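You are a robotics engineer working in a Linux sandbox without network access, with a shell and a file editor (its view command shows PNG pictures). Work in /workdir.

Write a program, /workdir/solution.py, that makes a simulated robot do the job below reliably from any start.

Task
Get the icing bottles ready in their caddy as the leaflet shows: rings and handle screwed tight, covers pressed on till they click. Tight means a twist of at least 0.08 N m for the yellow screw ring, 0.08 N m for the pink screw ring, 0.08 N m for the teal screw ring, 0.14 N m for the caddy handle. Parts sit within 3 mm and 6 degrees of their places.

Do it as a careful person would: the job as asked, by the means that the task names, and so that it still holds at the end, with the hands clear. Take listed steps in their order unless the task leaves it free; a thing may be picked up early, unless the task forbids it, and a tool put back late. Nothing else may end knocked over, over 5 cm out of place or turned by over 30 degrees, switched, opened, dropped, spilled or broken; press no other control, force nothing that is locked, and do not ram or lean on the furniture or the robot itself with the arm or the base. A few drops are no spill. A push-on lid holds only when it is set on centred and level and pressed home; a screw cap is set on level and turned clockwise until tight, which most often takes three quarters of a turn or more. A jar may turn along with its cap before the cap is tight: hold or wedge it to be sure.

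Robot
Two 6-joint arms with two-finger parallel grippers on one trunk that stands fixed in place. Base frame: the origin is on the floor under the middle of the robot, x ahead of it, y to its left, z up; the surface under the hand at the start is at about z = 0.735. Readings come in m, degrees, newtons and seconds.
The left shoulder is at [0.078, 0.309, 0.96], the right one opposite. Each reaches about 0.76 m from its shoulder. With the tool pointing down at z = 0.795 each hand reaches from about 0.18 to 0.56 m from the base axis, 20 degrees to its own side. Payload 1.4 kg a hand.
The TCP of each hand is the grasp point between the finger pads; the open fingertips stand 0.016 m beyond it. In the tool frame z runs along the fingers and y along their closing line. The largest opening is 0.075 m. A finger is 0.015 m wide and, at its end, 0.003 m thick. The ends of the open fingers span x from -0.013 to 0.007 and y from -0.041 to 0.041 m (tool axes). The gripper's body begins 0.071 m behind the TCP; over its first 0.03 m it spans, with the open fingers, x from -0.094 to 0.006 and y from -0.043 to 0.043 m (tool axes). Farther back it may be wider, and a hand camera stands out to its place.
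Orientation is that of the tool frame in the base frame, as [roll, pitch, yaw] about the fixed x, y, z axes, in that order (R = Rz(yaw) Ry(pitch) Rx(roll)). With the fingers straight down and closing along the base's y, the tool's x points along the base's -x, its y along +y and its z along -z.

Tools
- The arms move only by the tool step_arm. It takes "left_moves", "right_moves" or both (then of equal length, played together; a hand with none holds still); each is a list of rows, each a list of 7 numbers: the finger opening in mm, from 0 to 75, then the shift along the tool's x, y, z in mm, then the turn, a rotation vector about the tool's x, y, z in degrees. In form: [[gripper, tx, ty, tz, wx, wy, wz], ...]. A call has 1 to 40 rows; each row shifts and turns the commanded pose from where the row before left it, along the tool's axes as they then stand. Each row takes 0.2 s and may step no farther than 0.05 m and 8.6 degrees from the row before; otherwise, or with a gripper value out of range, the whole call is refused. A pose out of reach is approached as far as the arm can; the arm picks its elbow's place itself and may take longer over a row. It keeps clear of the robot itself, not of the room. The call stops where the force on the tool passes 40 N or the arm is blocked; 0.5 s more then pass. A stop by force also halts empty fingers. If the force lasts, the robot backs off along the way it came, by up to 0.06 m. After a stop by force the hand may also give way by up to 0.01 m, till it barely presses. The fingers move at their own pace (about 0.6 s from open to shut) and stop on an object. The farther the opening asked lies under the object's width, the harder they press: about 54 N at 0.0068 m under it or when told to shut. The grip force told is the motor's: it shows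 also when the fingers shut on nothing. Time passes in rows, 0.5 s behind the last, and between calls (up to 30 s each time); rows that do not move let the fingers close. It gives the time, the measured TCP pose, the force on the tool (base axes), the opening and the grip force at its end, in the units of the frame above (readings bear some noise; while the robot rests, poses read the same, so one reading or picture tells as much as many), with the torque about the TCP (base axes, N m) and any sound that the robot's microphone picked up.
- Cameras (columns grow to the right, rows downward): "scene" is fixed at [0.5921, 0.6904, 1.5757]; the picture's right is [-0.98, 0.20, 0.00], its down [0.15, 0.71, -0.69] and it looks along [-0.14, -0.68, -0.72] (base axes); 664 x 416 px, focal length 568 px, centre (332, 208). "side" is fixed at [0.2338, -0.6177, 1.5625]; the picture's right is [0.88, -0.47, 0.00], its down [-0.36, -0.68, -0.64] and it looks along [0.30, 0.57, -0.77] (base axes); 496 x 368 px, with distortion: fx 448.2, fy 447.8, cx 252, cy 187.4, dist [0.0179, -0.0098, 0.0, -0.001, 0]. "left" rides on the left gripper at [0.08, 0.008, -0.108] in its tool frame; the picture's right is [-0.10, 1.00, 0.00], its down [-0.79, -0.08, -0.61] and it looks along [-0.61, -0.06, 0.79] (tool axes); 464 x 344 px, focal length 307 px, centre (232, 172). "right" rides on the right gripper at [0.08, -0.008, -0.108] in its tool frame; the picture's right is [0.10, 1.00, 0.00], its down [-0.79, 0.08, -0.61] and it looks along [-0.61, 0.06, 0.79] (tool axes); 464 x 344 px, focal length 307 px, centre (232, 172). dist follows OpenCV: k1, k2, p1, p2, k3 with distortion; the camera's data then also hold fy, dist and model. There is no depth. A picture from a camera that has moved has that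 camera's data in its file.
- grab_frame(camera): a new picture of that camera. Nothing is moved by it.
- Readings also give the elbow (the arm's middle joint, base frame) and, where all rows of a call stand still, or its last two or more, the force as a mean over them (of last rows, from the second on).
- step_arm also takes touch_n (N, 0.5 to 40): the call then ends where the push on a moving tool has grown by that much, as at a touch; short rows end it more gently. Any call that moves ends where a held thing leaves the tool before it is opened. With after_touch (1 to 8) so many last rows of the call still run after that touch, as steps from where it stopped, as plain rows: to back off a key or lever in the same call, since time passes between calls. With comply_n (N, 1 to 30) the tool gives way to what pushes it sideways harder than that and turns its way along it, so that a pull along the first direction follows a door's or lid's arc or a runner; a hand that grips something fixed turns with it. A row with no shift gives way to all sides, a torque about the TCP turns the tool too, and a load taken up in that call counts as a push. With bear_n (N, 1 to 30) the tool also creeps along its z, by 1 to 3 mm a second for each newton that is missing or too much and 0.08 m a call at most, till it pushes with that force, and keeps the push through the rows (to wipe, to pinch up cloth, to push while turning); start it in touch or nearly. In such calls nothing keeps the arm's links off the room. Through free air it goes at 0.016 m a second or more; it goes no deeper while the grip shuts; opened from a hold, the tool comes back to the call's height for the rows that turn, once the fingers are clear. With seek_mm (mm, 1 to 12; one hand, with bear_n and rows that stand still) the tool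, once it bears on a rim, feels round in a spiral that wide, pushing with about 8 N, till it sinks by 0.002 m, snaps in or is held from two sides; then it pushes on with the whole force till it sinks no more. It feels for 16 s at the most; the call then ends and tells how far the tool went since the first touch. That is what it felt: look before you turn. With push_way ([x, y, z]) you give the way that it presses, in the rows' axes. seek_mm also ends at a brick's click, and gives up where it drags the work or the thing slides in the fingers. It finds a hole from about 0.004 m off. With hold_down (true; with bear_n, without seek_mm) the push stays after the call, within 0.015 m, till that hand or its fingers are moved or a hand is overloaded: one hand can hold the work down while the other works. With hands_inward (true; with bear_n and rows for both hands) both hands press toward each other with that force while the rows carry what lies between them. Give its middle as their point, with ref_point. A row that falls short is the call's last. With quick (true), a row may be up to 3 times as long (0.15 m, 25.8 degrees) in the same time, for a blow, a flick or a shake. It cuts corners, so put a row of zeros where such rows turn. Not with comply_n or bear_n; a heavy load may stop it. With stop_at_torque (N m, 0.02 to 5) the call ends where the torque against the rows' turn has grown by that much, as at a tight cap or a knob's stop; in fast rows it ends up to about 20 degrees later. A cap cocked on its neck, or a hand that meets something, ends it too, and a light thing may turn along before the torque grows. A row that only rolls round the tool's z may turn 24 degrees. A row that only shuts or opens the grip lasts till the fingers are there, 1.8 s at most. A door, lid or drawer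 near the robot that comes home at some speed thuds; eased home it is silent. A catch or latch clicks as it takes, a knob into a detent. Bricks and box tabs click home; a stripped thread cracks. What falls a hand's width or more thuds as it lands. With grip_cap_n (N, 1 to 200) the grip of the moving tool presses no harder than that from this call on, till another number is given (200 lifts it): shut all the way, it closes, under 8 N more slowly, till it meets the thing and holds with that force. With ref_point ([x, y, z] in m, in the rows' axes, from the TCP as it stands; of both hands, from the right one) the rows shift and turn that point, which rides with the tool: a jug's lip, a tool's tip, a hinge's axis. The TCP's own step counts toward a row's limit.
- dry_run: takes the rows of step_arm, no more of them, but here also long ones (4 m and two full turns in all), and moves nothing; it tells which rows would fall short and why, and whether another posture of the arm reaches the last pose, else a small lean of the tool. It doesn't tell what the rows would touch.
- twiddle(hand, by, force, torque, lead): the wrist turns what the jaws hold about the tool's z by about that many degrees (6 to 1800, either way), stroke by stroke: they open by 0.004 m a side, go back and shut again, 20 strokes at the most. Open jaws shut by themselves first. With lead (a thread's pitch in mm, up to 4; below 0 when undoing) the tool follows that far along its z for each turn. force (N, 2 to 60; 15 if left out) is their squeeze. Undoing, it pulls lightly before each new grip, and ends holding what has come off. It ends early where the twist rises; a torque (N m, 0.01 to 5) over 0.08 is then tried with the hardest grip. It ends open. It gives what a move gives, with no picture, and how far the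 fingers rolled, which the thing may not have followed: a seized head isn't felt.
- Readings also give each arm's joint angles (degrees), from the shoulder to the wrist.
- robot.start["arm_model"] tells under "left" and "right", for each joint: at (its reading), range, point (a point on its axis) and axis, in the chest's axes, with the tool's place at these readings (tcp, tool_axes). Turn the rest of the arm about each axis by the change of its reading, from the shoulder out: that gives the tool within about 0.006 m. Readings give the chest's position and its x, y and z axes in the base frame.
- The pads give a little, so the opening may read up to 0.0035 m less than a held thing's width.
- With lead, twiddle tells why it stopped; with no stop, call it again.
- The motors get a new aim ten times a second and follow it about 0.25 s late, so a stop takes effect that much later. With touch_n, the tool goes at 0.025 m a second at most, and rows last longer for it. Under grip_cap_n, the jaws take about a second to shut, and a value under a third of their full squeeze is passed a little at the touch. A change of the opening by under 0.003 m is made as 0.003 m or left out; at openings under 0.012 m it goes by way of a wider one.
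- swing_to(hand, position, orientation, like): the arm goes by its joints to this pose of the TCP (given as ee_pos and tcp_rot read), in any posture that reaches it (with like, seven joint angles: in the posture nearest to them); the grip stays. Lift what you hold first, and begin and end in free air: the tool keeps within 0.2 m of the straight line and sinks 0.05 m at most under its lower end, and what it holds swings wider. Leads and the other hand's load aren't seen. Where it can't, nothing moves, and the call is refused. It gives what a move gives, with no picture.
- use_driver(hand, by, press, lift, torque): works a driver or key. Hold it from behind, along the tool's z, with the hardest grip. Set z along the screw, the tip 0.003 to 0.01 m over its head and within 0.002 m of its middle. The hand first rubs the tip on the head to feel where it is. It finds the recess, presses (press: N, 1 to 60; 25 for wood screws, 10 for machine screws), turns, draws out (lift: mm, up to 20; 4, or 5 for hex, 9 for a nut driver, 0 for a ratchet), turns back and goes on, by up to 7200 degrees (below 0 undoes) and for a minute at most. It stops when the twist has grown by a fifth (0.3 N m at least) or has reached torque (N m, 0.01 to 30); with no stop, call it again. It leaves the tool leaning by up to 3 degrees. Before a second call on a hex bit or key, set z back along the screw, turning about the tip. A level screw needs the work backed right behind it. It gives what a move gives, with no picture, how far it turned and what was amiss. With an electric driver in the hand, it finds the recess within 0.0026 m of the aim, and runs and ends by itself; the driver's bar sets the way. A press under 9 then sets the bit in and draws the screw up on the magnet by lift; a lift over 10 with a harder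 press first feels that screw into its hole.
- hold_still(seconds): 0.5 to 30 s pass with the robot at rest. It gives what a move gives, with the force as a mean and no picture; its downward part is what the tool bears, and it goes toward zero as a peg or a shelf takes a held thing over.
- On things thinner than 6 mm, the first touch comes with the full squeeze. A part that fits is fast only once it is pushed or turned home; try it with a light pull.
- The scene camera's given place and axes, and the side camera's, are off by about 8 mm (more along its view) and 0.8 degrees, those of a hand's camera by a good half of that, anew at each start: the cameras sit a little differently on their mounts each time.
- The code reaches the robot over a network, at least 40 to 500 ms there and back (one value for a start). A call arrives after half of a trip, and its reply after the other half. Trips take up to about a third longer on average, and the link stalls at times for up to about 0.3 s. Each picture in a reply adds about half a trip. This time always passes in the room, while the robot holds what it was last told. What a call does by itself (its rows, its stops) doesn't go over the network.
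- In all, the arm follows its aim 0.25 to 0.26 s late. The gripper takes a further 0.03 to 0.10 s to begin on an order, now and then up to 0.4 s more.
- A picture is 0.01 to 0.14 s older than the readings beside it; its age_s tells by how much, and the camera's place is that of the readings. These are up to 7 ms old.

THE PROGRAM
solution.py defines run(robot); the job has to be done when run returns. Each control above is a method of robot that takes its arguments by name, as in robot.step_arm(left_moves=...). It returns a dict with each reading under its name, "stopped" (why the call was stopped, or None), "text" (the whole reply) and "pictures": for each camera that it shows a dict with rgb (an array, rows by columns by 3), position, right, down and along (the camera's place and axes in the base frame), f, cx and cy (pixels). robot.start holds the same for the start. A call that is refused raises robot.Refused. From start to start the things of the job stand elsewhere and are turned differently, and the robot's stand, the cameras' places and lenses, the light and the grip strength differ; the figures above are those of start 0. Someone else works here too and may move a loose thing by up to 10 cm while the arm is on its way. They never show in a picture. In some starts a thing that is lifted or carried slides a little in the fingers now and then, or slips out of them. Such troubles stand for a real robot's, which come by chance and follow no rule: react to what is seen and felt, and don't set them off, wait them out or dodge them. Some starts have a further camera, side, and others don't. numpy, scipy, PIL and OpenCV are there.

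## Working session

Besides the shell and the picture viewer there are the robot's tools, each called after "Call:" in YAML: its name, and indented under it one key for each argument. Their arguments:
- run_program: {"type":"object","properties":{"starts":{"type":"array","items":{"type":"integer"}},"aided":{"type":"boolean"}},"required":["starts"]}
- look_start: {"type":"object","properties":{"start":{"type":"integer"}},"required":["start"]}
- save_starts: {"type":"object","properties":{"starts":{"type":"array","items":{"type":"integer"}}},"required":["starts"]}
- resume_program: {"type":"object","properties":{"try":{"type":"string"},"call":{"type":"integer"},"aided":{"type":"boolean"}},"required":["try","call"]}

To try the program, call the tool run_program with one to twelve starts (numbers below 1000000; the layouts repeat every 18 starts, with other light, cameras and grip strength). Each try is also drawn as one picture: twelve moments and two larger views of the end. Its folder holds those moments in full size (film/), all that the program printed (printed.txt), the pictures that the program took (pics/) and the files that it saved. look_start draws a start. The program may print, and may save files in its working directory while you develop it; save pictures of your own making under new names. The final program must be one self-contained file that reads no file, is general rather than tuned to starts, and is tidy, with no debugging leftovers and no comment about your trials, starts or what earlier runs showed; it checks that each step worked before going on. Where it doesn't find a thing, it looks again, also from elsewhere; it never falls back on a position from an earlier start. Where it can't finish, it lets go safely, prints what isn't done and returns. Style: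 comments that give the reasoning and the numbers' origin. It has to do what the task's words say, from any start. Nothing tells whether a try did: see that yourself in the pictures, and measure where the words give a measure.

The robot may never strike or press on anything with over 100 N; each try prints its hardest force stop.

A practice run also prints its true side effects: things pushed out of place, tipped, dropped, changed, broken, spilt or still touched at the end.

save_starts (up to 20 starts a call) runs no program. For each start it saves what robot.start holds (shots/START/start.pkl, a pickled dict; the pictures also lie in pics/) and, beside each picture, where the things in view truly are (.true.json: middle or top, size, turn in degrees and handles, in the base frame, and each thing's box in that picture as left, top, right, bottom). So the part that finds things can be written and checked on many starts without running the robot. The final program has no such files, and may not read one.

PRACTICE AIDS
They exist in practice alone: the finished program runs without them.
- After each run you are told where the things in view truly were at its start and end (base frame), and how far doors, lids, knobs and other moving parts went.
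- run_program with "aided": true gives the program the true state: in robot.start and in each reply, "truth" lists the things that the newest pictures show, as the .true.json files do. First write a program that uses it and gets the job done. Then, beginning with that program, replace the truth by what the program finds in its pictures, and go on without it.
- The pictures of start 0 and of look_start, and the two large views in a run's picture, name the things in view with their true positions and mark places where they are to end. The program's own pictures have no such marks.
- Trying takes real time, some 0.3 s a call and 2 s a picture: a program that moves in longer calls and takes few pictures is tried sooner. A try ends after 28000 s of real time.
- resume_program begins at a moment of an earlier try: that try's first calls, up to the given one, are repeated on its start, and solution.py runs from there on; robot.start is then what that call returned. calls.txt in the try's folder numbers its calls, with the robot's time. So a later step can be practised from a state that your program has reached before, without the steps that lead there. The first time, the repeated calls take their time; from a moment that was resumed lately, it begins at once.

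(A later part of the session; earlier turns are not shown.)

```bash
cd /workdir && cat src/i_work.py
```

```text
# ---------------------------------------------------------------- looking at the work

class Lost(Trouble):
    """A part isn't where it was believed to be."""

    def __init__(self, part):
        super().__init__(f"the {part.name} is not where it was")
        self.part = part


# An outline that is in its right place is mostly borne out by 0.25 to 0.7; on the bare table by under 0.1.
BORNE_OUT, REFUTED = 0.17, 0.09


def examine(room, pictures, parts, reaches=(12, 8, 5, 3, 2)):
    """Fit parts to pictures. Returns for each how well its outline is borne out, 0 to 1; 0.2 if it is out of sight."""
    pairs = [(pic, part) for part in parts for pic in pictures]
    support = fit(pairs, room.bodies, reaches)
    say_fit(room, pairs, support)
    points = np.reshape([(s.sum(), len(s)) for s in support], (len(parts), -1, 2)).sum(1)
    return dict(zip(parts, (points[:, 0] + 2) / (points[:, 1] + 10)))


def loosen(arm):
    """Let fits slide and swivel the held part between the pads, from where it is now."""
    arm.load.parent.expect((2.5, 0.3, 2.5), (0.7, 2.5, 0.7))


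def find_in_hand(room, arm, pictures, setting=()):
    """Find how the held part sits between the pads, after fitting the hand and the parts of the setting round it.

    It may have slid by more than the edges on it are apart, so its fit is started from several poses.
    """
    part, grip, bodies = arm.load, arm.load.parent, room.bodies
    if arm.width < arm.load_width - 5 * MM:
        raise Lost(part)
    if setting:
        arm.tool.sigma[:3] = 1.5 * MM
        fit([(pic, body) for body in (arm.tool, *setting) for pic in pictures], bodies, (12, 8, 5, 3, 2))
    lever = norm(apply(part.local, part.balls[:, :3])).max() + 0.02
    across, along, swivel = np.eye(6)[[0, 2, 4]] * np.array([[MM], [MM], [MM / lever]])
    steps = [k * way for way in (across, along, swivel) for k in (-8, -4, 4, 8)] + [0 * swivel, -12 * swivel, 12 * swivel]
    for scale in (1, 2.5):
        start, tries = grip.local, []
        with held_fast(pic.frame.parent for pic in pictures):
            for step in steps:
                grip.local = start @ nudge(scale * step)
                support = np.concatenate(fit([(pic, part) for pic in pictures], bodies, (8, 5, 3, 2)))
                # Chance edges bear an outline out by about 0.12. Slips are rare, but of any size.
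                tries.append(((support - 0.12).sum() - 2 * np.log1p((grip.offset() / grip.sigma) ** 2 / 4).sum(), grip.local))
        grip.local = max(tries, key=lambda entry: entry[0])[1]
        if (np.abs(grip.offset()) > 1.5 * grip.sigma).any():
            loosen(arm)
        support = examine(room, pictures, [part, arm.tool, *setting], (3, 2))
        if support[part] > BORNE_OUT:
            break
    say('  in hand', step_of(inv(shift(*PADS)) @ grip.local) / U6, 'width %.1f' % (arm.width / MM), '%.2f' % support[part])
    return support


def clear_route(room, arm, q):
    """The legs of a way to a posture that keeps clear of the other arm, or None."""
    if np.abs(q - arm.q).max() < 2 * DEG:
        return []
    try:
        return room.route(arm, q, shy=True)
    except Trouble:
        return None


def lookouts(room, arm, seat, points, postures, count):
    """One or two postures in which the other hand's camera sees both sides of a part, at some points on its axis.

    They keep clear of the arm in the given postures, and look across the line of sight of its camera and of each other.
    """
    other, target = arm.partner, points.mean(0)
    other.opening = FULL_OPENING
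    q, eyes = room.views(other, target, 120, np.arange(0.18, 0.56, 0.03))
    moves = 0.4 * np.abs(q - other.q).max(1) + 0.7
    seen = apply(inv(other.T @ other.camera.local), target)
    if other.width > 0.07 and (np.abs(seen[:2] * 307 - np.array([0, -45]) * seen[Z]) < 45 * seen[Z]).all():
        q, eyes, moves = np.vstack([q, other.q]), np.vstack([eyes, apply(other.T, other.camera.local[:3, 3])]), np.r_[moves, 0]
    distance, way = norm(eyes - target), unit(eyes - target)
    sides = points[:, None, None] + np.array([-1, 1])[:, None, None] * unit(np.cross(way, UP)) * seat.part.spans[0, 2]
    hiders = [part for part in room.parts[1:] if part not in [seat.part] + seat.stack] + [arm.tool]
    shown = unhidden(np.broadcast_to(eyes, sides.shape).reshape(-1, 3), sides.reshape(-1, 3), hiders, 2 * MM).reshape(-1, len(q))
    line = np.concatenate([target + way[:, None] * np.arange(0.035, 0.2, 0.012)[:, None], np.zeros((len(q), 14, 1))], 2)
    behind_arm = ramp(-gap_between(line, arm_balls(arm.chain, arm.q)), -0.015, 0.005)
    # The hand's own camera doesn't see the handle's foot, so there its direction doesn't matter.
    own = unit(apply(arm.T, arm.camera.local[:3, 3]) - target) * (seat.part.kind != "handle")
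    cost = (distance / 0.1 + 3 * (way @ own) ** 2 + 6 * (way[:, Z] - 0.4) ** 2 + 6 * (1 - shown.mean(0)) + 4 * behind_arm
            + moves + other.aversion(q))
    busy, sectors, best = bulk_of(arm, postures).reshape(-1, 4), np.round(bearing(way) / (10 * DEG)), []
    for sector in np.unique(sectors):
        rows = np.nonzero(sectors == sector)[0]
        best += islice((k for k in rows[np.argsort(cost[rows])][:60] if gap_between(busy, bulk_of(other, q[k])) > ARM_GAP + 6 * MM), 1)
    choices = [(count * cost[k] + 12 * (count - 1), [k]) for k in best]
    if count > 1:
        choices += [(cost[i] + cost[k] + 0.6 / (math.sin(bearing(way[i]) - bearing(way[k])) ** 2 + 0.01), [i, k])
                    for i, k in combinations(best, 2)]
    barred = set()
    for _, chosen in sorted(choices):
        if barred.isdisjoint(chosen):
            barred.update(k for k in chosen if clear_route(room, other, q[k]) is None)
        if barred.isdisjoint(chosen):
            for k in chosen: say('  watch d %.2f angle %.0f az %.0f elev %.0f shown %.2f arm %.1f cost %.1f' % (distance[k], np.arccos(way[k] @ own) / DEG, bearing(way[k]) / DEG, np.arcsin(way[k, Z]) / DEG, shown[:, k].mean(), behind_arm[k], cost[k]))
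            return q[chosen]
    raise Trouble("the other hand found no place to watch from")


def look_at_seat(room, arm, seat, views):
    """Fit a part that is at or over its seat, and what bears the seat, to pictures from both hands. Returns its support."""
    other, caddy, pictures = arm.partner, room.parts[0], []
    for q in in_order(other, views):
        legs = clear_route(room, other, q)
        if legs:
            room.follow(other, legs)
        if legs is not None:
            pictures.append(other.snap())
    pictures.append(arm.snap())
    caddy.parent.expect((1, 1, 0.2), (0, 0, 0.6))
    setting = [caddy] + seat.stack
    support = find_in_hand(room, arm, pictures, setting) if arm.load else examine(room, pictures, [seat.part] + setting)
    if support[caddy] < REFUTED:
        raise Lost(caddy)
    return support[seat.part]


def borne_by(part, base):
    """Whether a part is the base or sits on it, directly or by way of others."""
    return part is base or isinstance(part, Frame) and borne_by(part.parent, base)


def find_again(room, part):
    """Look for a part near where it last was, then all over the table, in any way that it may rest."""
    last = part.middle
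    riders = [other for other in room.parts if borne_by(other, part)]
    others = [other for other in room.parts if other not in riders and all(other is not arm.load for arm in room.arms)]
    # Until it is found it may stand anywhere within the 10 cm by which things get moved.
    room.doubts = [(*last[:2], *last[:2], 0.1 + part.width / 2, top_of(riders))]
    pictures = []
    for low, high, count in ((last - 0.13, last + 0.13, 4), (last - 0.16, last + 0.16, 4), ((0.2, -0.5), (0.79, 0.51), 14)):
        pictures += look_over(room, cells_in(low, high, 0.03), count, [pic.eye for pic in pictures])
        with held_fast(pic.frame.parent for pic in pictures):
            found = candidates(pictures, part.kind, part.colour, others, range(len(RESTS[part.kind])))
        say('  find', part.name, [('%.2f' % s, p.rest, p.middle / MM) for s, p in found[:3]], tstr(room.arms[0].robot, part))
        # What the map has as a fixture isn't it, and a find far off has to be a clear one.
        found = [(score - 0.15 * ramp(norm(find.middle - last), 0.15, 0.3), find) for score, find in found
                 if part.kind == "brush" or gap_to_posts(np.r_[find.middle[:2], TABLE_Z, 0][None], room.fixtures) > 0]
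        score, find = max(found, key=lambda entry: entry[0], default=(0, None))
        if score > ENOUGH[part.kind]:
            room.doubts, part.fresh, spot = [], True, find.parent.local
            if part.kind == "caddy":
                # With bottles in it the caddy looks much the same after a third of a turn.
                angle = bearing((inv(part.parent.local) @ spot)[:3, X])
                spot = spot @ turn(Z, wrap(angle, 120 * DEG) - angle)
            return part.lay(spot, find.rest)
    raise Trouble(f"the {part.name} was not found again")


# ---------------------------------------------------------------- taking and leaving parts

# The grip (N) for carrying and for setting in. Small round parts creep out of a hard grip, so it is kept light until they
# have to be steered against something. The handle is carried by its end, which takes the hardest.
SQUEEZE = {"bottle": (30, 30), "nozzle": (12, 20), "ring": (12, 25), "cover": (12, 25), "handle": (50, 50), "brush": (12, 25)}


def above(arm, T, distance):
    return raised(arm.chain, arm.chain.ik(T), T[Z, 3] + distance)


def rise(arm, distance):
    path = raised(arm.chain, arm.q, arm.T[Z, 3] + distance)
    return len(path) > 1 and arm.drive(paced(arm.chain, path, 0.5))


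def top_of(parts):
    return max(post[5] for part in parts for post in part.posts)


def reach_for(room, arm, part, tool, width, stack=()):
    """Bring the open fingers round a part from above, correcting the aim by pictures. Returns the aim in the part's frame."""
    hold = inv(part.T) @ tool
    arm.opening = min(width + 2 * FINGER_GAP, FULL_OPENING)
    clear = top_of([part, *stack]) - TABLE_Z - height(carried(tool, finger_balls(arm.opening)))
    path = above(arm, tool, clear + 0.018)
    room.make_way(arm, path)
    room.travel(arm, path[-1])
    part.shade()
    # The aim is put right while the fingertips are still over the part, and once more when they are beside it.
    for look, level in enumerate((max(clear + 3 * MM, 8 * MM), 8 * MM, None)):
        if part.rest is not None:
            part.parent.expect((2, 2, 0.3), part.parent.sigma[3:] / DEG)
        support = examine(room, [arm.snap()], [part, *stack], (6, 4, 2) if look else (12, 8, 5, 3, 2))[part]
        # What was found only just now, or sits in the caddy, gets the benefit of the doubt.
        if support < (REFUTED if look or part.rest is None or part.fresh else BORNE_OUT):
            raise Lost(part)
        if level and not arm.go(shift(0, 0, level) @ part.T @ hold, 0.4, learn=True) and arm.stopped:
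            raise Trouble(f"the hand was stopped on its way to the {part.name}: {arm.reply['stopped']}")
    part.fresh = False
    # The shoulder now and then sticks or jumps by some millimetres; what it did wrong is allowed for the next time.
    for slack in np.array([3.2, 3.8, 4.5]) * MM:
        arm.line_up(part.T @ hold, PADS, 1.2 * MM)
        arm.drop(shift(0, 0, -MM) @ part.T @ hold, PADS, learn=True)
        miss = apply(part.T @ hold, PADS) - apply(arm.T, PADS)
        say('  at', miss / MM, arm.force)
        if norm(miss[:2]) < slack + MM and abs(miss[Z]) < (8 * MM if part.kind == "bottle" else slack):
            return hold
    raise Trouble(f"the fingers did not get round the {part.name}")


def grip(arm, width, squeeze):
    """Shut the fingers, and tell whether they met something of this width. The pads give by up to 3.5 mm."""
    arm.set_fingers(0, grip_cap_n=squeeze)
    if squeeze > 24 or abs(arm.width - width + MM) > 2 * MM: say('  grip width %.1f of %.1f force %.1f' % (arm.width / MM, width / MM, arm.reply[arm.hand + '_grip_force']))
    return abs(arm.width - width + MM) < 3.5 * MM


def pick_up(room, seat, plan):
    arm, part = plan.arm, seat.part
    say('pick', part.name, arm.hand, 'lean %.0f cost %.1f rest %s' % (np.arccos(-plan.tool[Z, Z]) / DEG, plan.cost, plan.rest))
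    hold = reach_for(room, arm, part, plan.tool, plan.width, seat.stack if part.rest is None else [])
    if not grip(arm, plan.width, SQUEEZE[part.kind][0]):
        raise Lost(part)
    # The pads centre the part and square it up; it keeps only its offset in their plane.
    pads = shift(*PADS)
    offset = step_of(inv(arm.T @ pads) @ part.T @ hold @ pads) * (1, 0, 1, 0, 1, 0)
    part.attach(Frame(pads @ nudge(offset), arm.tool), inv(pads) @ plan.in_hand)
    arm.load, arm.load_width = part, arm.width
    loosen(arm)
    rise(arm, 0.05)
    find_in_hand(room, arm, [arm.snap()])


def open_fingers(arm):
    arm.set_fingers(min(FULL_OPENING, arm.width + 2 * FINGER_GAP))


def withdraw(arm, parts):
    rise(arm, top_of(parts) - arm.T[Z, 3] + 0.035)


def put_down(room, arm, plan):
    part = arm.load
    room.travel(arm, above(arm, plan.tool, 0.018)[-1])
    find_in_hand(room, arm, [arm.snap()])
    goal = plan.then @ inv(arm.in_hand)
    arm.go([shift(0, 0, 6 * MM) @ goal, shift(0, 0, -3 * MM) @ goal], 0.15)
    say('  put down', step_of(part.T @ inv(plan.then))[3:] / DEG, (part.T - plan.then)[:3, 3] / MM, arm.force)
    lies = RESTS[part.kind][plan.rest][0][X, Z] > 0.5
    part.lay(shift(*part.T[:2, 3], TABLE_Z) @ turn(Z, bearing(part.T[:3, Z if lies else X])), plan.rest)
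    arm.load = None
    open_fingers(arm)
    withdraw(arm, [part])
    if examine(room, [arm.snap()], [part])[part] < REFUTED:
        raise Lost(part)


def fetch(room, seat):
    """Take a part, by way of the table if need be, until it is held in a way that suits its seat."""
    for _ in range(10):
        plan = Plan(room, seat.part, seat)
        if not plan.arm.load:
            pick_up(room, seat, plan)
        elif plan.rest is None:
            return plan
        else:
            put_down(room, plan.arm, plan)
    raise Trouble(f"the {seat.part.name} could not be turned into a fitting grip")


# ---------------------------------------------------------------- setting a part into its seat

# The fits leave under 1 mm of play and have no chamfer, and the arm lands up to 3 mm off. So these parts go in tilted (deg),
# with the low edge of the foot (mm from the axis) set back (mm) from the wall that it will be slid against.
LEAD_IN = {"bottle": (9, 26.5, 4.5), "brush": (12, 5.5, 2.5), "nozzle": (10, 8.3, -2.2)}
# Where to aim (mm, ahead and to the left of the hand) on each try, in case the pictures are off in the same way each time.
AIMS = [(0, 0), (0, 0), (-1.5, 0), (1.5, 0), (0, 1.5), (0, -1.5)]


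def lead_in(room, arm, seat, heading):
    """The tilted pose relative to the upright one, and the slide toward the wall, in the direction that suits the arm."""
    if seat.part.kind not in LEAD_IN:
        return np.eye(4), np.eye(4)
    tilt, edge, back = LEAD_IN[seat.part.kind]
    # A bottle leads with a corner. Round parts tilt about the closing line, round which they are also least surely known.
    ways = turn(Z, np.arange(45, 360, 90) * DEG if seat.part.kind == "bottle" else heading + np.array([math.pi, 0]))
    leads = ways @ shift((edge - back) * MM) @ turn(Y, tilt * DEG) @ shift(-edge * MM) @ inv(ways)
    tools = seat.T @ shift(0, 0, seat.rim) @ leads @ inv(arm.in_hand)
    costs = pose_costs(arm, tools, np.full(len(ways), arm.width), room.posts([seat.part] + seat.stack), 0.015)
    slides = ways @ shift(back * MM) @ inv(ways)
    # On meeting something a leaning hand gives way forward, which helps a slide that goes forward too.
    best = (costs - 300 * (inv(turn(Z, heading)) @ slides)[:, X, 3] * (seat.part.kind != "bottle")).argmin()
    say('  lead', best, costs)
    return leads[best], slides[best]


def hover(room, arm, seat, entry, views):
    """Set the held part just above the entry pose, as seen from several sides."""
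    for last in (False, False, False, True):
        look_at_seat(room, arm, seat, views)
        off = step_of(inv(entry.T) @ arm.load.T)
        say('  over', off / U6)
        if last or norm(off[:2]) < 3 * MM and 3 * MM < off[Z] < 12 * MM and norm(off[3:]) < 1.5 * DEG:
            return
        arm.go(shift(0, 0, 7 * MM) @ entry.T @ inv(arm.in_hand), 0.3, learn=True)


def enter(room, arm, seat, aim, lead, slide, views):
    """Lower the part from where it hovers. Returns whether it got past the rim and down."""
    part, from_part = arm.load, inv(arm.in_hand)

    def tool(level, pose=np.eye(4)):
        return seat.T @ aim @ shift(0, 0, level) @ pose @ from_part

    if seat.depth > seat.rim:
        # The nozzle's cone leads the way.
        arm.go(tool(seat.rim + 6 * MM), 0.15, learn=True)
    elif part.kind != "bottle":
        foot = arm.in_hand[:3, 3]
        ok = arm.line_up(tool(seat.rim - MM, lead), foot, 0.5 * MM)
        arm.drop(tool(seat.rim - 3 * MM, lead), foot)
        say('  dropped', ok, step_of(inv(seat.T @ shift(0, 0, seat.rim) @ lead) @ part.T) / U6, arm.force, tstr(arm.robot, part, True))
    if part.kind in LEAD_IN:
        if part.kind == "bottle":
            arm.go([tool(seat.rim + 2 * MM, lead), tool(seat.rim - 4 * MM, lead)], 0.1)
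        arm.go([tool(seat.rim - 5 * MM, slide @ slide @ lead), tool(max(seat.rim - 11 * MM, -MM), slide)], 0.15)
        say('  slid', step_of(inv(seat.T) @ part.T) / U6, arm.force, tstr(arm.robot, part, True))
        if (part.T - seat.T)[Z, 3] > seat.rim - 1.5 * MM:
            return False
    arm.go(tool(-2 * MM), 0.1)
    arm.press(3)
    say('  entered', step_of(inv(seat.T) @ part.T) / U6, arm.force, tstr(arm.robot, part, True))
    loosen(arm)
    look_at_seat(room, arm, seat, views)
    off = step_of(inv(seat.T) @ part.T)
    say('  seen', off / U6)
    return off[Z] < {"ring": 6 * MM, "cover": 6 * MM}.get(part.kind, seat.rim * 0.55) and norm(off[:2]) < 7 * MM


def insert(room, seat, plan):
    """Carry the held part to its seat and set it in. The fingers stay shut."""
    arm, part = plan.arm, seat.part
    seat.local = seat.local @ turn(Z, bearing((inv(seat.T) @ plan.then)[:3, X]))
    heading = bearing((inv(seat.T) @ plan.tool)[:3, Y]) - math.pi / 2
    lead, slide = lead_in(room, arm, seat, heading)
    entry = Frame(shift(0, 0, seat.depth) @ lead, seat)
    path = np.vstack([above(arm, plan.tool, seat.depth + 0.06)[::2], above(arm, entry.T @ inv(arm.in_hand), 0.018)])
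    room.make_way(arm, path)
    room.travel(arm, path[-1])
    arm.set_fingers(0, grip_cap_n=SQUEEZE[part.kind][1])
    # What has to show is the part's foot and what it goes on. For what the nozzle's cone guides, one view mostly does.
    points = np.vstack([apply(seat.T, UP * seat.depth), apply(part.T, UP * np.array([[2], [8], [16]]) * MM)])
    for attempt, (ahead, left) in enumerate(np.multiply(AIMS, MM)):
        views = lookouts(room, arm, seat, points, path, 1 if seat.depth > seat.rim and not attempt else 2)
        hover(room, arm, seat, entry, views)
        if enter(room, arm, seat, turn(Z, heading) @ shift(ahead, left) @ turn(Z, -heading), lead, slide, views):
            part.attach(seat, np.eye(4), 0.6, (0.7, 0.7, 1.5 * (part.kind == "bottle")))
            arm.load, seat.turned, seat.pushed, seat.fast = None, 0.0, 0.0, not seat.thread and part.kind != "cover"
            return
        say('  NO ENTRY')
        arm.partner.bad_goals += list(views)
        rise(arm, (entry.T - part.T)[Z, 3] + 0.008)
        loosen(arm)
        if has_slid(arm):
            break
    raise Trouble(f"the {part.name} did not go in")


# ---------------------------------------------------------------- screwing and pressing

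# With this squeeze (N) the pads slip at about 0.3 N m: over twice what is asked, and under the 0.4 N m that turns the caddy.
TWIST_SQUEEZE = {"ring": 15, "handle": 22}
# A running thread reads as up to 0.11 N m, one at its end as 0.2 to 0.4.
TIGHT = 0.16
BIT = 20 * DEG
# A cover clicks at 20 to 25 N.
PRESSES = (22, 26, 30, 34)


def regrip(room, seat):
    """Put open fingers round a part in its seat, where the hand can turn it farthest with ease. Returns arm, hold and angle."""
    part = seat.part
    along, width, pad = GRIPS[part.kind][0]
    headings, options = np.arange(180, -180, -5) * DEG, []
    posts, grip_point = room.posts([part] + seat.stack), apply(part.T, UP * along * MM)
    for arm in room.arms:
        for lean in np.arange(0, 61, 5) * DEG:
            tools = shift(*grip_point) @ leaning(headings, lean) @ shift(*np.multiply(pad, -MM))
            cost = pose_costs(arm, tools, np.full(len(tools), width * MM), posts, 0.02)
            for steps in (6, 10, 14, 18, 24, 30) if seat.thread else (1,):
                worst = np.lib.stride_tricks.sliding_window_view(cost, steps + 1).max(1)
                options.append((worst.min() + 30 / steps, arm, tools[worst.argmin()], steps * 5 * DEG))
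    cost, arm, tool, angle = min(options, key=lambda option: option[0])
    say('  regrip', arm.hand, 'lean %.0f angle %.0f cost %.1f' % (np.arccos(-tool[Z, Z]) / DEG, angle / DEG, cost))
    if np.isinf(cost):
        raise Trouble(f"no way was found to grip the {part.name} in its place")
    room.make_way(arm, arm.chain.ik(about(part, np.linspace(0, angle, 8)) @ tool))
    return arm, reach_for(room, arm, part, tool, width * MM, seat.stack), angle


def stroke(arm, seat, angle):
    """Turn the gripped part by an angle, or until it is tight. Near the thread's end it goes in short bits.

    It counts as tight once the hand has gone on for two such bits against a hard twist. Pads that slip creep off
    the part, so the stroke ends when they begin to.
    """
    part, start, done, creeping = seat.part, arm.T, 0.0, False
    while done < angle - DEG and not seat.fast and not creeping:
        bit = min(angle - done, BIT if seat.pushed else max(BIT, seat.thread - 2 * BIT - seat.turned))
        turns = about(part, np.linspace(done, done + bit, 2 + int(bit / (5 * DEG)))[1:])
        goals = shift(0, 0, (arm.T - start)[Z, 3]) @ turns @ start
        if not arm.go(goals, 0.8, bear=2):
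            raise Trouble(f"turning the {part.name} was stopped: {arm.reply['stopped']}")
        done, seat.turned = done + bit, seat.turned + bit
        part.local = part.prior = shift(*part.local[:2, 3], -seat.travel * min(1, seat.turned / seat.thread))
        # The twist shows in the wrist's torque, and in how far the soft wrist trails: 0.15 N m a degree.
        trail = step_of(arm.T @ inv(goals[-1]))[5]
        twist = (arm.reply[arm.hand + "_wrist_torque"][Z] + 0.15 * trail / DEG) / 2
        say('   turn %.0f trail %.1f M %.2f twist %.2f' % (seat.turned / DEG, trail / DEG, arm.reply[arm.hand + "_wrist_torque"][Z], twist), (goals[-1] - arm.T)[:3, 3] / MM, tstr(arm.robot, part, True), tstr(arm.robot, seat.parent, True)[-17:], arm.reply.get('heard') or '')
        creeping = (seat.pushed or twist > TIGHT) and norm((goals[-1] - arm.T)[:2, 3]) > 3.5 * MM
        seat.pushed = seat.pushed + min(bit, BIT) if twist > TIGHT or creeping else 0.0
        seat.fast = seat.pushed > 1.7 * BIT
    arm.drive([arm.q])
    return done


def screw(room, seat):
    part = seat.part
    arm, hold, angle = regrip(room, seat)
    give_up = max(seat.turned, seat.thread) + 400 * DEG
    while not seat.fast:
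        if seat.turned > give_up or not grip(arm, GRIPS[part.kind][0][1] * MM, TWIST_SQUEEZE[part.kind]):
            raise Trouble(f"the {part.name} did not come tight")
        done = stroke(arm, seat, angle)
        open_fingers(arm)
        if not seat.fast:
            arm.go(about(part, np.linspace(done, 0, 16)[1:]) @ part.T @ hold, 1.0, learn=True)
    return arm


def press_home(arm, seat, forces):
    """Press the gripped cover down, harder each time, until it clicks. That is done by friction, so with the hardest grip."""
    if not grip(arm, GRIPS["cover"][0][1] * MM, 50):
        return
    start = arm.T
    for force in forces:
        arm.press(force)
        say('   press', force, (arm.T - start)[:3, 3] / MM, step_of(arm.T @ inv(start))[3:] / DEG, tstr(arm.robot, seat.part, True), arm.reply.get('heard'), arm.reply['stopped'])
        seat.fast = any(word in str(arm.reply.get("heard")) for word in ("snap", "click"))
        if seat.fast or arm.stopped:
            break
        arm.go(shift(0, 0, (arm.T - start)[Z, 3]) @ start, 0.1)
```

```bash
cd /workdir && cat src/j_job.py src/e_parts.py src/spy.py src/go.py
```

```text
# ---------------------------------------------------------------- the job

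def inspect(room, seat, arm=None):
    """Check from two sides, in doubt from more, that a part sits in its seat. One that doesn't is noted as loose."""
    part = seat.part
    arm = arm or min(room.arms, key=lambda arm: norm(arm.T[:3, 3] - part.middle))
    meant, play = shift(*part.local[:2, 3], -seat.travel) if seat.thread and seat.fast else part.local, part.sigma
    points = apply(part.T, UP * part.length * np.array([[0.5], [0.7], [0.9]]))
    # Rings and covers hide much of what tells them from the things beneath, and one that came fast is surely there.
    least = BORNE_OUT if part.kind in ("bottle", "nozzle", "brush") else 0 if seat.fast else REFUTED
    for count in (1, 2):
        views = lookouts(room, arm, seat, points, arm.q[None], count)
        part.local = meant
        part.expect(3, (4, 4, 4 * (part.kind == "bottle")))
        try:
            support, seen = look_at_seat(room, arm, seat, views), part.T
        finally:
            off = step_of(inv(meant) @ part.local)
            part.local, part.prior, part.sigma = meant, meant, play
        say('  final', off / U6, '%.2f' % support, tstr(arm.robot, part, True))
        if support >= least and off[Z] < 4 * MM and norm(off[:2]) < 4 * MM and norm(off[3:]) < 9 * DEG:
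            return
        arm.partner.bad_goals.append(views[0])
    if support < least or not seat.thread and part.kind != "cover":
        part.attach(Frame(seen), np.eye(4), 1, (2, 2, 0))
        raise Lost(part) if support < least else Trouble(f"the {part.name} sits askew")
    if seat.thread and seat.turned < seat.thread - 200 * DEG and seat.fast:
        seat.pushed, seat.fast = 0.0, False
        raise Trouble(f"the {part.name} stopped short of its thread's end")


def mount(room, seat):
    """Put one part into its seat and make it fast, going on from however far that has got."""
    part, arm = seat.part, None
    if not seat.filled:
        plan = fetch(room, seat)
        arm = plan.arm
        insert(room, seat, plan)
        if seat.thread:
            room.make_way(arm, arm.joints_for(about(part, np.linspace(0, FIRST_STROKE, 4)) @ arm.T))
            stroke(arm, seat, FIRST_STROKE)
        elif not seat.fast:
            # The carrying grip may lean, and then slides under the harder presses.
            press_home(arm, seat, PRESSES[:2])
        open_fingers(arm)
        withdraw(arm, [part] + seat.stack)
    if not seat.fast:
        if seat.thread:
            arm = screw(room, seat)
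        else:
            arm = regrip(room, seat)[0]
            press_home(arm, seat, PRESSES)
            open_fingers(arm)
        withdraw(arm, [part] + seat.stack)
    if not seat.fast:
        raise Trouble(f"the {part.name} did not click")
    inspect(room, seat, arm)


def recover(room, trouble):
    """After a trouble: see what the hands really hold, and find what has gone missing."""
    lost = [trouble.part] if isinstance(trouble, Lost) else []
    for arm in room.arms:
        if arm.goal is not None:
            arm.bad_goals.append(arm.goal)
        arm.goal = None
        if arm.load:
            arm.set_fingers(0)
            if arm.width < arm.load_width - 5 * MM:
                part, arm.load = arm.load, None
                lost = [part.lay(shift(*part.middle[:2], TABLE_Z), 0)] + [other for other in lost if other is not part]
        if not arm.load and arm.opening == 0 and arm.width > 3 * MM:
            open_fingers(arm)
    for part in lost:
        if isinstance(part.parent, Seat):
            inspect(room, part.parent)
        else:
            find_again(room, part)


def persist(room, seat):
    """Mount a part, trying anew after each trouble."""
    trouble = None
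    for arm in room.arms:
        arm.goal, arm.bad_goals = None, []
    for _ in range(10):
        try:
            if trouble:
                recover(room, trouble)
            return mount(room, seat)
        except Trouble as new_trouble:
            trouble = new_trouble
            say('TROUBLE', trouble, [a.reply['stopped'] for a in room.arms], tstr(room.arms[0].robot, seat.part, True))
    raise trouble


def stand_down(room):
    """Set down what is still held, and take both hands clear of the work."""
    for arm in room.arms:
        try:
            if arm.load:
                put_down(room, arm, PlanAside(room, arm))
            elif arm.opening == 0 and arm.width > 3 * MM:
                open_fingers(arm)
            room.travel(arm, room.home(arm))
        except Trouble as trouble:
            print(trouble)


def run(robot):
    room, seats = Room(robot), None
    try:
        missing = survey(room)
        if missing:
            raise Trouble("not found: " + ", ".join(missing))
        seats = seats_in_order(room.parts)
        while seats:
            say_step(room, seats)
            persist(room, seats[0])
            seats.pop(0)
        print("Done: every part is in its place, screwed tight or clicked on.")
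    except Trouble as trouble:
        print(f"Not done: {', '.join(seat.part.name for seat in seats) if seats else 'anything'}; {trouble}.")
    stand_down(room)
# ---------------------------------------------------------------- the parts

# Sizes (mm) come from outlines fitted to close pictures. Each part's z runs along its axis, from the face it sits on.
# The leaflet's view from above gives the pockets' colours, with the brush's hole toward -y.
POCKETS = {"pink": (0, 52), "yellow": (-45.03, -26), "teal": (45.03, -26)}
BRUSH_HOLE = (0, -68)
# The caddy is a disc on 3 mm feet; its pockets are 22 mm deep.
CADDY_TOP, POCKET_FLOOR = 30, 8


def shape_of(kind, colour):
    if kind == "caddy":
        return ([Piece(lathe([(94, 3), (94, CADDY_TOP)], 72), "brown"),
                 Piece(lathe([(6.4, CADDY_TOP - 0.3)], 20, BRUSH_HOLE), "dark", UP),
                 Piece(lathe([(3.7, CADDY_TOP), (3.7, 41), (3, 42)], 12), "any")]
                + [Piece(octagons([(22.8, 3.3, CADDY_TOP - 0.3)], at), "any", UP) for at in POCKETS.values()])
    if kind == "bottle":
        return [Piece(octagons([(21, 4.5, 0), (21.9, 4.5, 1), (21.9, 4.5, 73.5), (19.5, 5, 77.5), (14, 4, 81)]), colour),
                Piece(lathe([(11.9, 81), (11.9, 93.8)], 24), "white"), Piece(lathe([(7.6, 92.5), (7.3, 99), (6.4, 102)], 20), "any")]
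    if kind == "nozzle":
        return [Piece(lathe([(10.85, 0), (10.85, 0.8)], 24), "any"), Piece(lathe([(9.1, 0.3), (9, 14), (5.95, 24.5), (2.4, 33.7)], 24), "any")]
    if kind == "ring":
        return [Piece(lathe([(16.2, 0), (16.2, 15.5), (15.6, 16)], 28), colour), Piece(lathe([(9.45, 16)], 20), "any", UP),
                Piece(lathe([(13, 0)], 20), "any", -UP)]
    if kind == "cover":
        return [Piece(lathe([(12.15, 0), (12.15, 13.6), (8.6, 29.4), (6.5, 31)], 24), "white"), Piece(lathe([(10, 0)], 20), "dark", -UP)]
    if kind == "handle":
        return [Piece(lathe([(7.95, 0), (7.95, 19.5), (5.95, 24)], 16), "any"), Piece(lathe([(5.95, 5), (5.95, 150)], 16), "any"),
                Piece(lathe([(9.6, 138.6), (14.9, 143.4), (14.9, 157), (10.7, 163)], 20), "brown")]
    return [Piece(lathe([(5.8, 0), (5.8, 67.4)], 16), "blue"), Piece(lathe([(5.7, 66.5), (5.7, 87.5)], 16), "any"),
            Piece(lathe([(4.8, 86.5), (5.6, 95), (3.2, 105), (1, 110.5)], 16), "any")]


def lying(height, tilt):
    return shift(0, 0, height * MM) @ turn(Y, tilt * DEG)


# The ways each kind can rest on the table, the usual one first, with the turn about the vertical after which it looks the same.
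STANDING = np.eye(4)
RESTS = {
    "caddy": [(STANDING, 360)],
    "bottle": [(STANDING, 90), (lying(22, 90), 360)],
    "nozzle": [(STANDING, 0), (lying(10.7, 98.5), 360)],
    "ring": [(STANDING, 0), (lying(16, 180), 0), (lying(16.2, 90), 360)],
    "cover": [(lying(12.06, 97), 360), (STANDING, 0)],
    "handle": [(lying(7.95, 87.2), 360)],
    "brush": [(shift(0, 0, 5 * MM), 0), (lying(5.8, 90), 360)],
}


def marks_of(kind, colour):
    """Points on a part and what a picture shows there. The first group's patch of colour is what betrays the part."""
    marks = {
        "caddy": [("brown", lathe([(88, CADDY_TOP), (88, 7)], 10)), ("edge", lathe([(6.4, CADDY_TOP)], 6, BRUSH_HOLE)),
                  ("edge", [(x + a, y + b, CADDY_TOP) for x, y in POCKETS.values() for s in (-22.8, 22.8) for t in (-14, 0, 14)
                            for a, b in ((s, t), (t, s))])],
        "bottle": [(colour, octagons([(19.5, 4, 3), (19.5, 4, 70)])), ("white", lathe([(9, 90)], 4))],
        "nozzle": [("grey", lathe([(10, 0.8)], 10)), ("spot", [(0, 0, 33.5)])],
        "ring": [(colour, lathe([(14, 2), (14, 14)], 8))],
        "cover": [("white", lathe([(9.8, 4), (9.8, 13), (6, 28)], 6))],
        "handle": [("brown", lathe([(11.5, 143), (11.5, 157)], 6)), ("grey", lathe([(3, z) for z in range(4, 135, 16)], 2))],
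        "brush": [("blue", lathe([(3, 36), (3, 50), (3, 63)], 4)), ("grey", lathe([(2, 75), (2, 95)], 3))],
    }[kind]
    return [(look, np.array(points, float) * MM) for look, points in marks]


# What each kind weighs (N), from how far it pulls the arm down.
WEIGHTS = {"bottle": 2.0, "handle": 0.8}


class Part(Frame):
    """One thing of the job. Its parent is a spot on the table, the tool that holds it or the part it sits on."""

    def __init__(self, kind, colour=None):
        super().__init__(np.eye(4), None, shape_of(kind, colour))
        self.kind, self.colour, self.marks = kind, colour, marks_of(kind, colour)
        self.name, self.weight, self.rest = f"{colour} {kind}" if colour else kind, WEIGHTS.get(kind, 0), None
        self.fresh = False
        # Each solid piece as a cylinder about the axis: its lower end, upper end and radius.
        self.spans = np.array([(piece.corners[:, Z].min(), piece.corners[:, Z].max(), norm(piece.corners[:, :2]).max())
                               for piece in self.shape if piece.planes is not None])
        self.length, self.width = self.spans[:, 1].max(), 2 * self.spans[:, 2].max()
        self.balls = np.array([(0, 0, z, radius) for low, high, radius in self.spans
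                               for z in np.linspace(low, high, 2 * math.ceil((high - low) / radius / 2) + 1)[1::2]])

    @property
    def middle(self):
        return apply(self.T, UP * self.length / 2)

    @property
    def posts(self):
        T, posts = self.T, []
        for low, high, radius in self.spans:
            a, b = apply(T, UP * low), apply(T, UP * high)
            inset = (b - a) * min(0.5, radius / (high - low) / 2)
            posts.append((*(a + inset)[:2], *(b - inset)[:2], radius, max(a[Z], b[Z]) + radius * norm(T[:2, Z])))
        return posts

    def attach(self, parent, local, mm=0, deg=0):
        self.parent, self.local, self.rest = parent, local, None
        self.shape = [piece for piece in self.shape if piece.look]
        self.expect(mm, deg)

    def shade(self):
        """Near the hand white turns grey or black and shiny blue turns grey, so from now on any edge counts."""
        for piece in self.shape:
            piece.look = "any" if piece.look in ("white", "blue") else piece.look

    def lay(self, spot, rest, mm=4.0):
        """Let it rest at a spot on the table, where fits may slide it and, unless it is round, turn it."""
        local, period = RESTS[self.kind][rest]
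        self.attach(Frame(spot, mm=(mm, mm, 0.3), deg=(0, 0, 2 * mm * (period > 0))), local)
        self.rest = rest
        if self.kind == "brush" and rest == 0:
            # The brush's stand hides its lowest 31 mm.
            self.shape.append(Piece(lathe([(18, -5), (18, 31)], 8), None))
        return self


import pickle as _pk, traceback as _tb, time as _time, os as _os, sys as _sys, types as _ty
class Spy:
    """development only: logs every call"""
    def __init__(s,robot):
        s._r=robot; s.start=robot.start; s.Refused=robot.Refused; s._f=open('log.pkl','wb'); s.n=0; s.seen={}; s.last=robot.start; s.truth=robot.start.get('truth'); s._put('start',{},robot.start)
    def _put(s,name,k,r):
        r=dict(r); r['cpu']=_time.process_time(); r['n']=s.n
        if 'time_s' in r: s.last=r
        if r.get('truth') and name=='grab_frame': s.truth=r['truth']
        for t in r.get('truth') or []:
            if s.n<140: s.seen[t['name'],tuple(t['centre'])]=t
        if 'pictures' in r: r['pictures']={c:{a:b for a,b in d.items() if a!='rgb'} for c,d in r['pictures'].items()}
        _pk.dump((name,k,r),s._f); s._f.flush()
    def note(s,tag,data=None): _pk.dump(('note',tag,data),s._f)
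    def __getattr__(s,name):
        f=getattr(s._r,name)
        def call(**k):
            try: r=f(**k)
            except s.Refused as e:
                _pk.dump(('refused',name,(k,str(e))),s._f); raise
            s.n+=1; s._put(name,k,r); return r
        return call
class _P(_pk.Pickler):
    def persistent_id(s,o):
        if isinstance(o,type) and globals().get(o.__name__) is o: return o.__name__
        if type(o).__name__ in('Spy','Fake','Replay'): return 'robot'
    def reducer_override(s,o):
        if type(o).__name__=='Picture': return (_blank,(type(o),),dict(o.__dict__,maps={}))
        if globals().get(type(o).__name__) is type(o): return (_blank,(type(o),),o.__dict__)
        return NotImplemented
import copyreg as _cr
def _blank(c): return object.__new__(c)
class _P(_P):
    def persistent_id(s,o): return '_blank' if o is _blank else super().persistent_id(o)
def dump(o,f): _P(open(f,'wb')).dump(o)
def undump(f,robot=None):
    class U(_pk.Unpickler):
        def persistent_load(s,p): return robot if p=='robot' else globals()[p]
    return U(open(f,'rb')).load()
_log=[None]
def say(*a):
    if _log[0] is None: _log[0]=open('say.txt','w')
    print(*a,file=_log[0],flush=True)
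U6=np.repeat([MM,DEG],3); np.set_printoptions(precision=1,suppress=True,linewidth=200,floatmode='fixed')
_NAMES={'bottle caddy':'caddy','piping nozzle':'nozzle','nozzle cover':'cover','caddy handle':'handle','nozzle brush':'brush'}
def tname(t): return _NAMES.get(t['name'],t['name'].replace(' icing','').replace(' screw',''))
def true_of(robot,part,fresh=False):
    T=[t for t in (robot.last.get('truth') if fresh else robot.truth) or [] if tname(t)==part.name]
    return min(T,key=lambda t:norm(part.middle-t['centre'])) if T else None
def tstr(robot,part,fresh=False):
    t=true_of(robot,part,fresh)
    return '-' if t is None else '%s y%d t%d foot %.0f'%((part.middle-t['centre'])/MM,t['yaw'],t['tilt'],(t['foot_top_z'][0]-TABLE_Z)/MM)
_nfit=[0]
def say_fit(room,pairs,support):
    robot=room.arms[0].robot; pics=list(dict.fromkeys(p for p,_ in pairs)); parts=list(dict.fromkeys(b for _,b in pairs))
    say('   fit@%d'%robot.n,' '.join('%s %s'%(b.kind[:3],'/'.join('%.2f(%d)'%(s.mean() if len(s) else 0,len(s)) for (p,c),s in zip(pairs,support) if c is b)) for b in parts if hasattr(b,'kind')),'fix',*[p.frame.parent.local[:3,3]/MM for p in pics],'| err',tstr(robot,parts[0]))
    _os.makedirs('fits',exist_ok=True)
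    for k,pic in enumerate(pics):
        im=cv2.resize(pic.rgb,None,fx=2,fy=2,interpolation=cv2.INTER_CUBIC)
        for b in parts:
            P=outline(pic,b,room.bodies,3)[0]
            for p in pic.project(apply(b.T,P))[0]: cv2.circle(im,(int((p[0]*2+.5)*16),int((p[1]*2+.5)*16)),12,(255,0,0),-1,cv2.LINE_AA,4)
        cv2.imwrite('fits/%04d_%d.jpg'%(robot.n,k),im[::-1,::-1,::-1])
def say_step(room,seats):
    robot=room.arms[0].robot; i=14-len(seats); room.seats=seats
    if i==0: say('survey errors',*[tstr_all(robot,p) for p in room.parts])
    dump(room,'ck%02d_%d.pkl'%(i,robot.n)); say('== step',i,seats[0].part.name,'t %.0f'%robot.last['time_s'],'call',robot.n)
def tstr_all(robot,part):
    T=[t for t in robot.seen.values() if tname(t)==part.name]
    return '%.0f'%(min(norm((part.middle-t['centre'])[:2]) for t in T)/MM) if T else '-'
_run=run
def run(robot):
    try: _run(Spy(robot))
    except Exception as e: say(_tb.format_exc()); print(repr(e))
```

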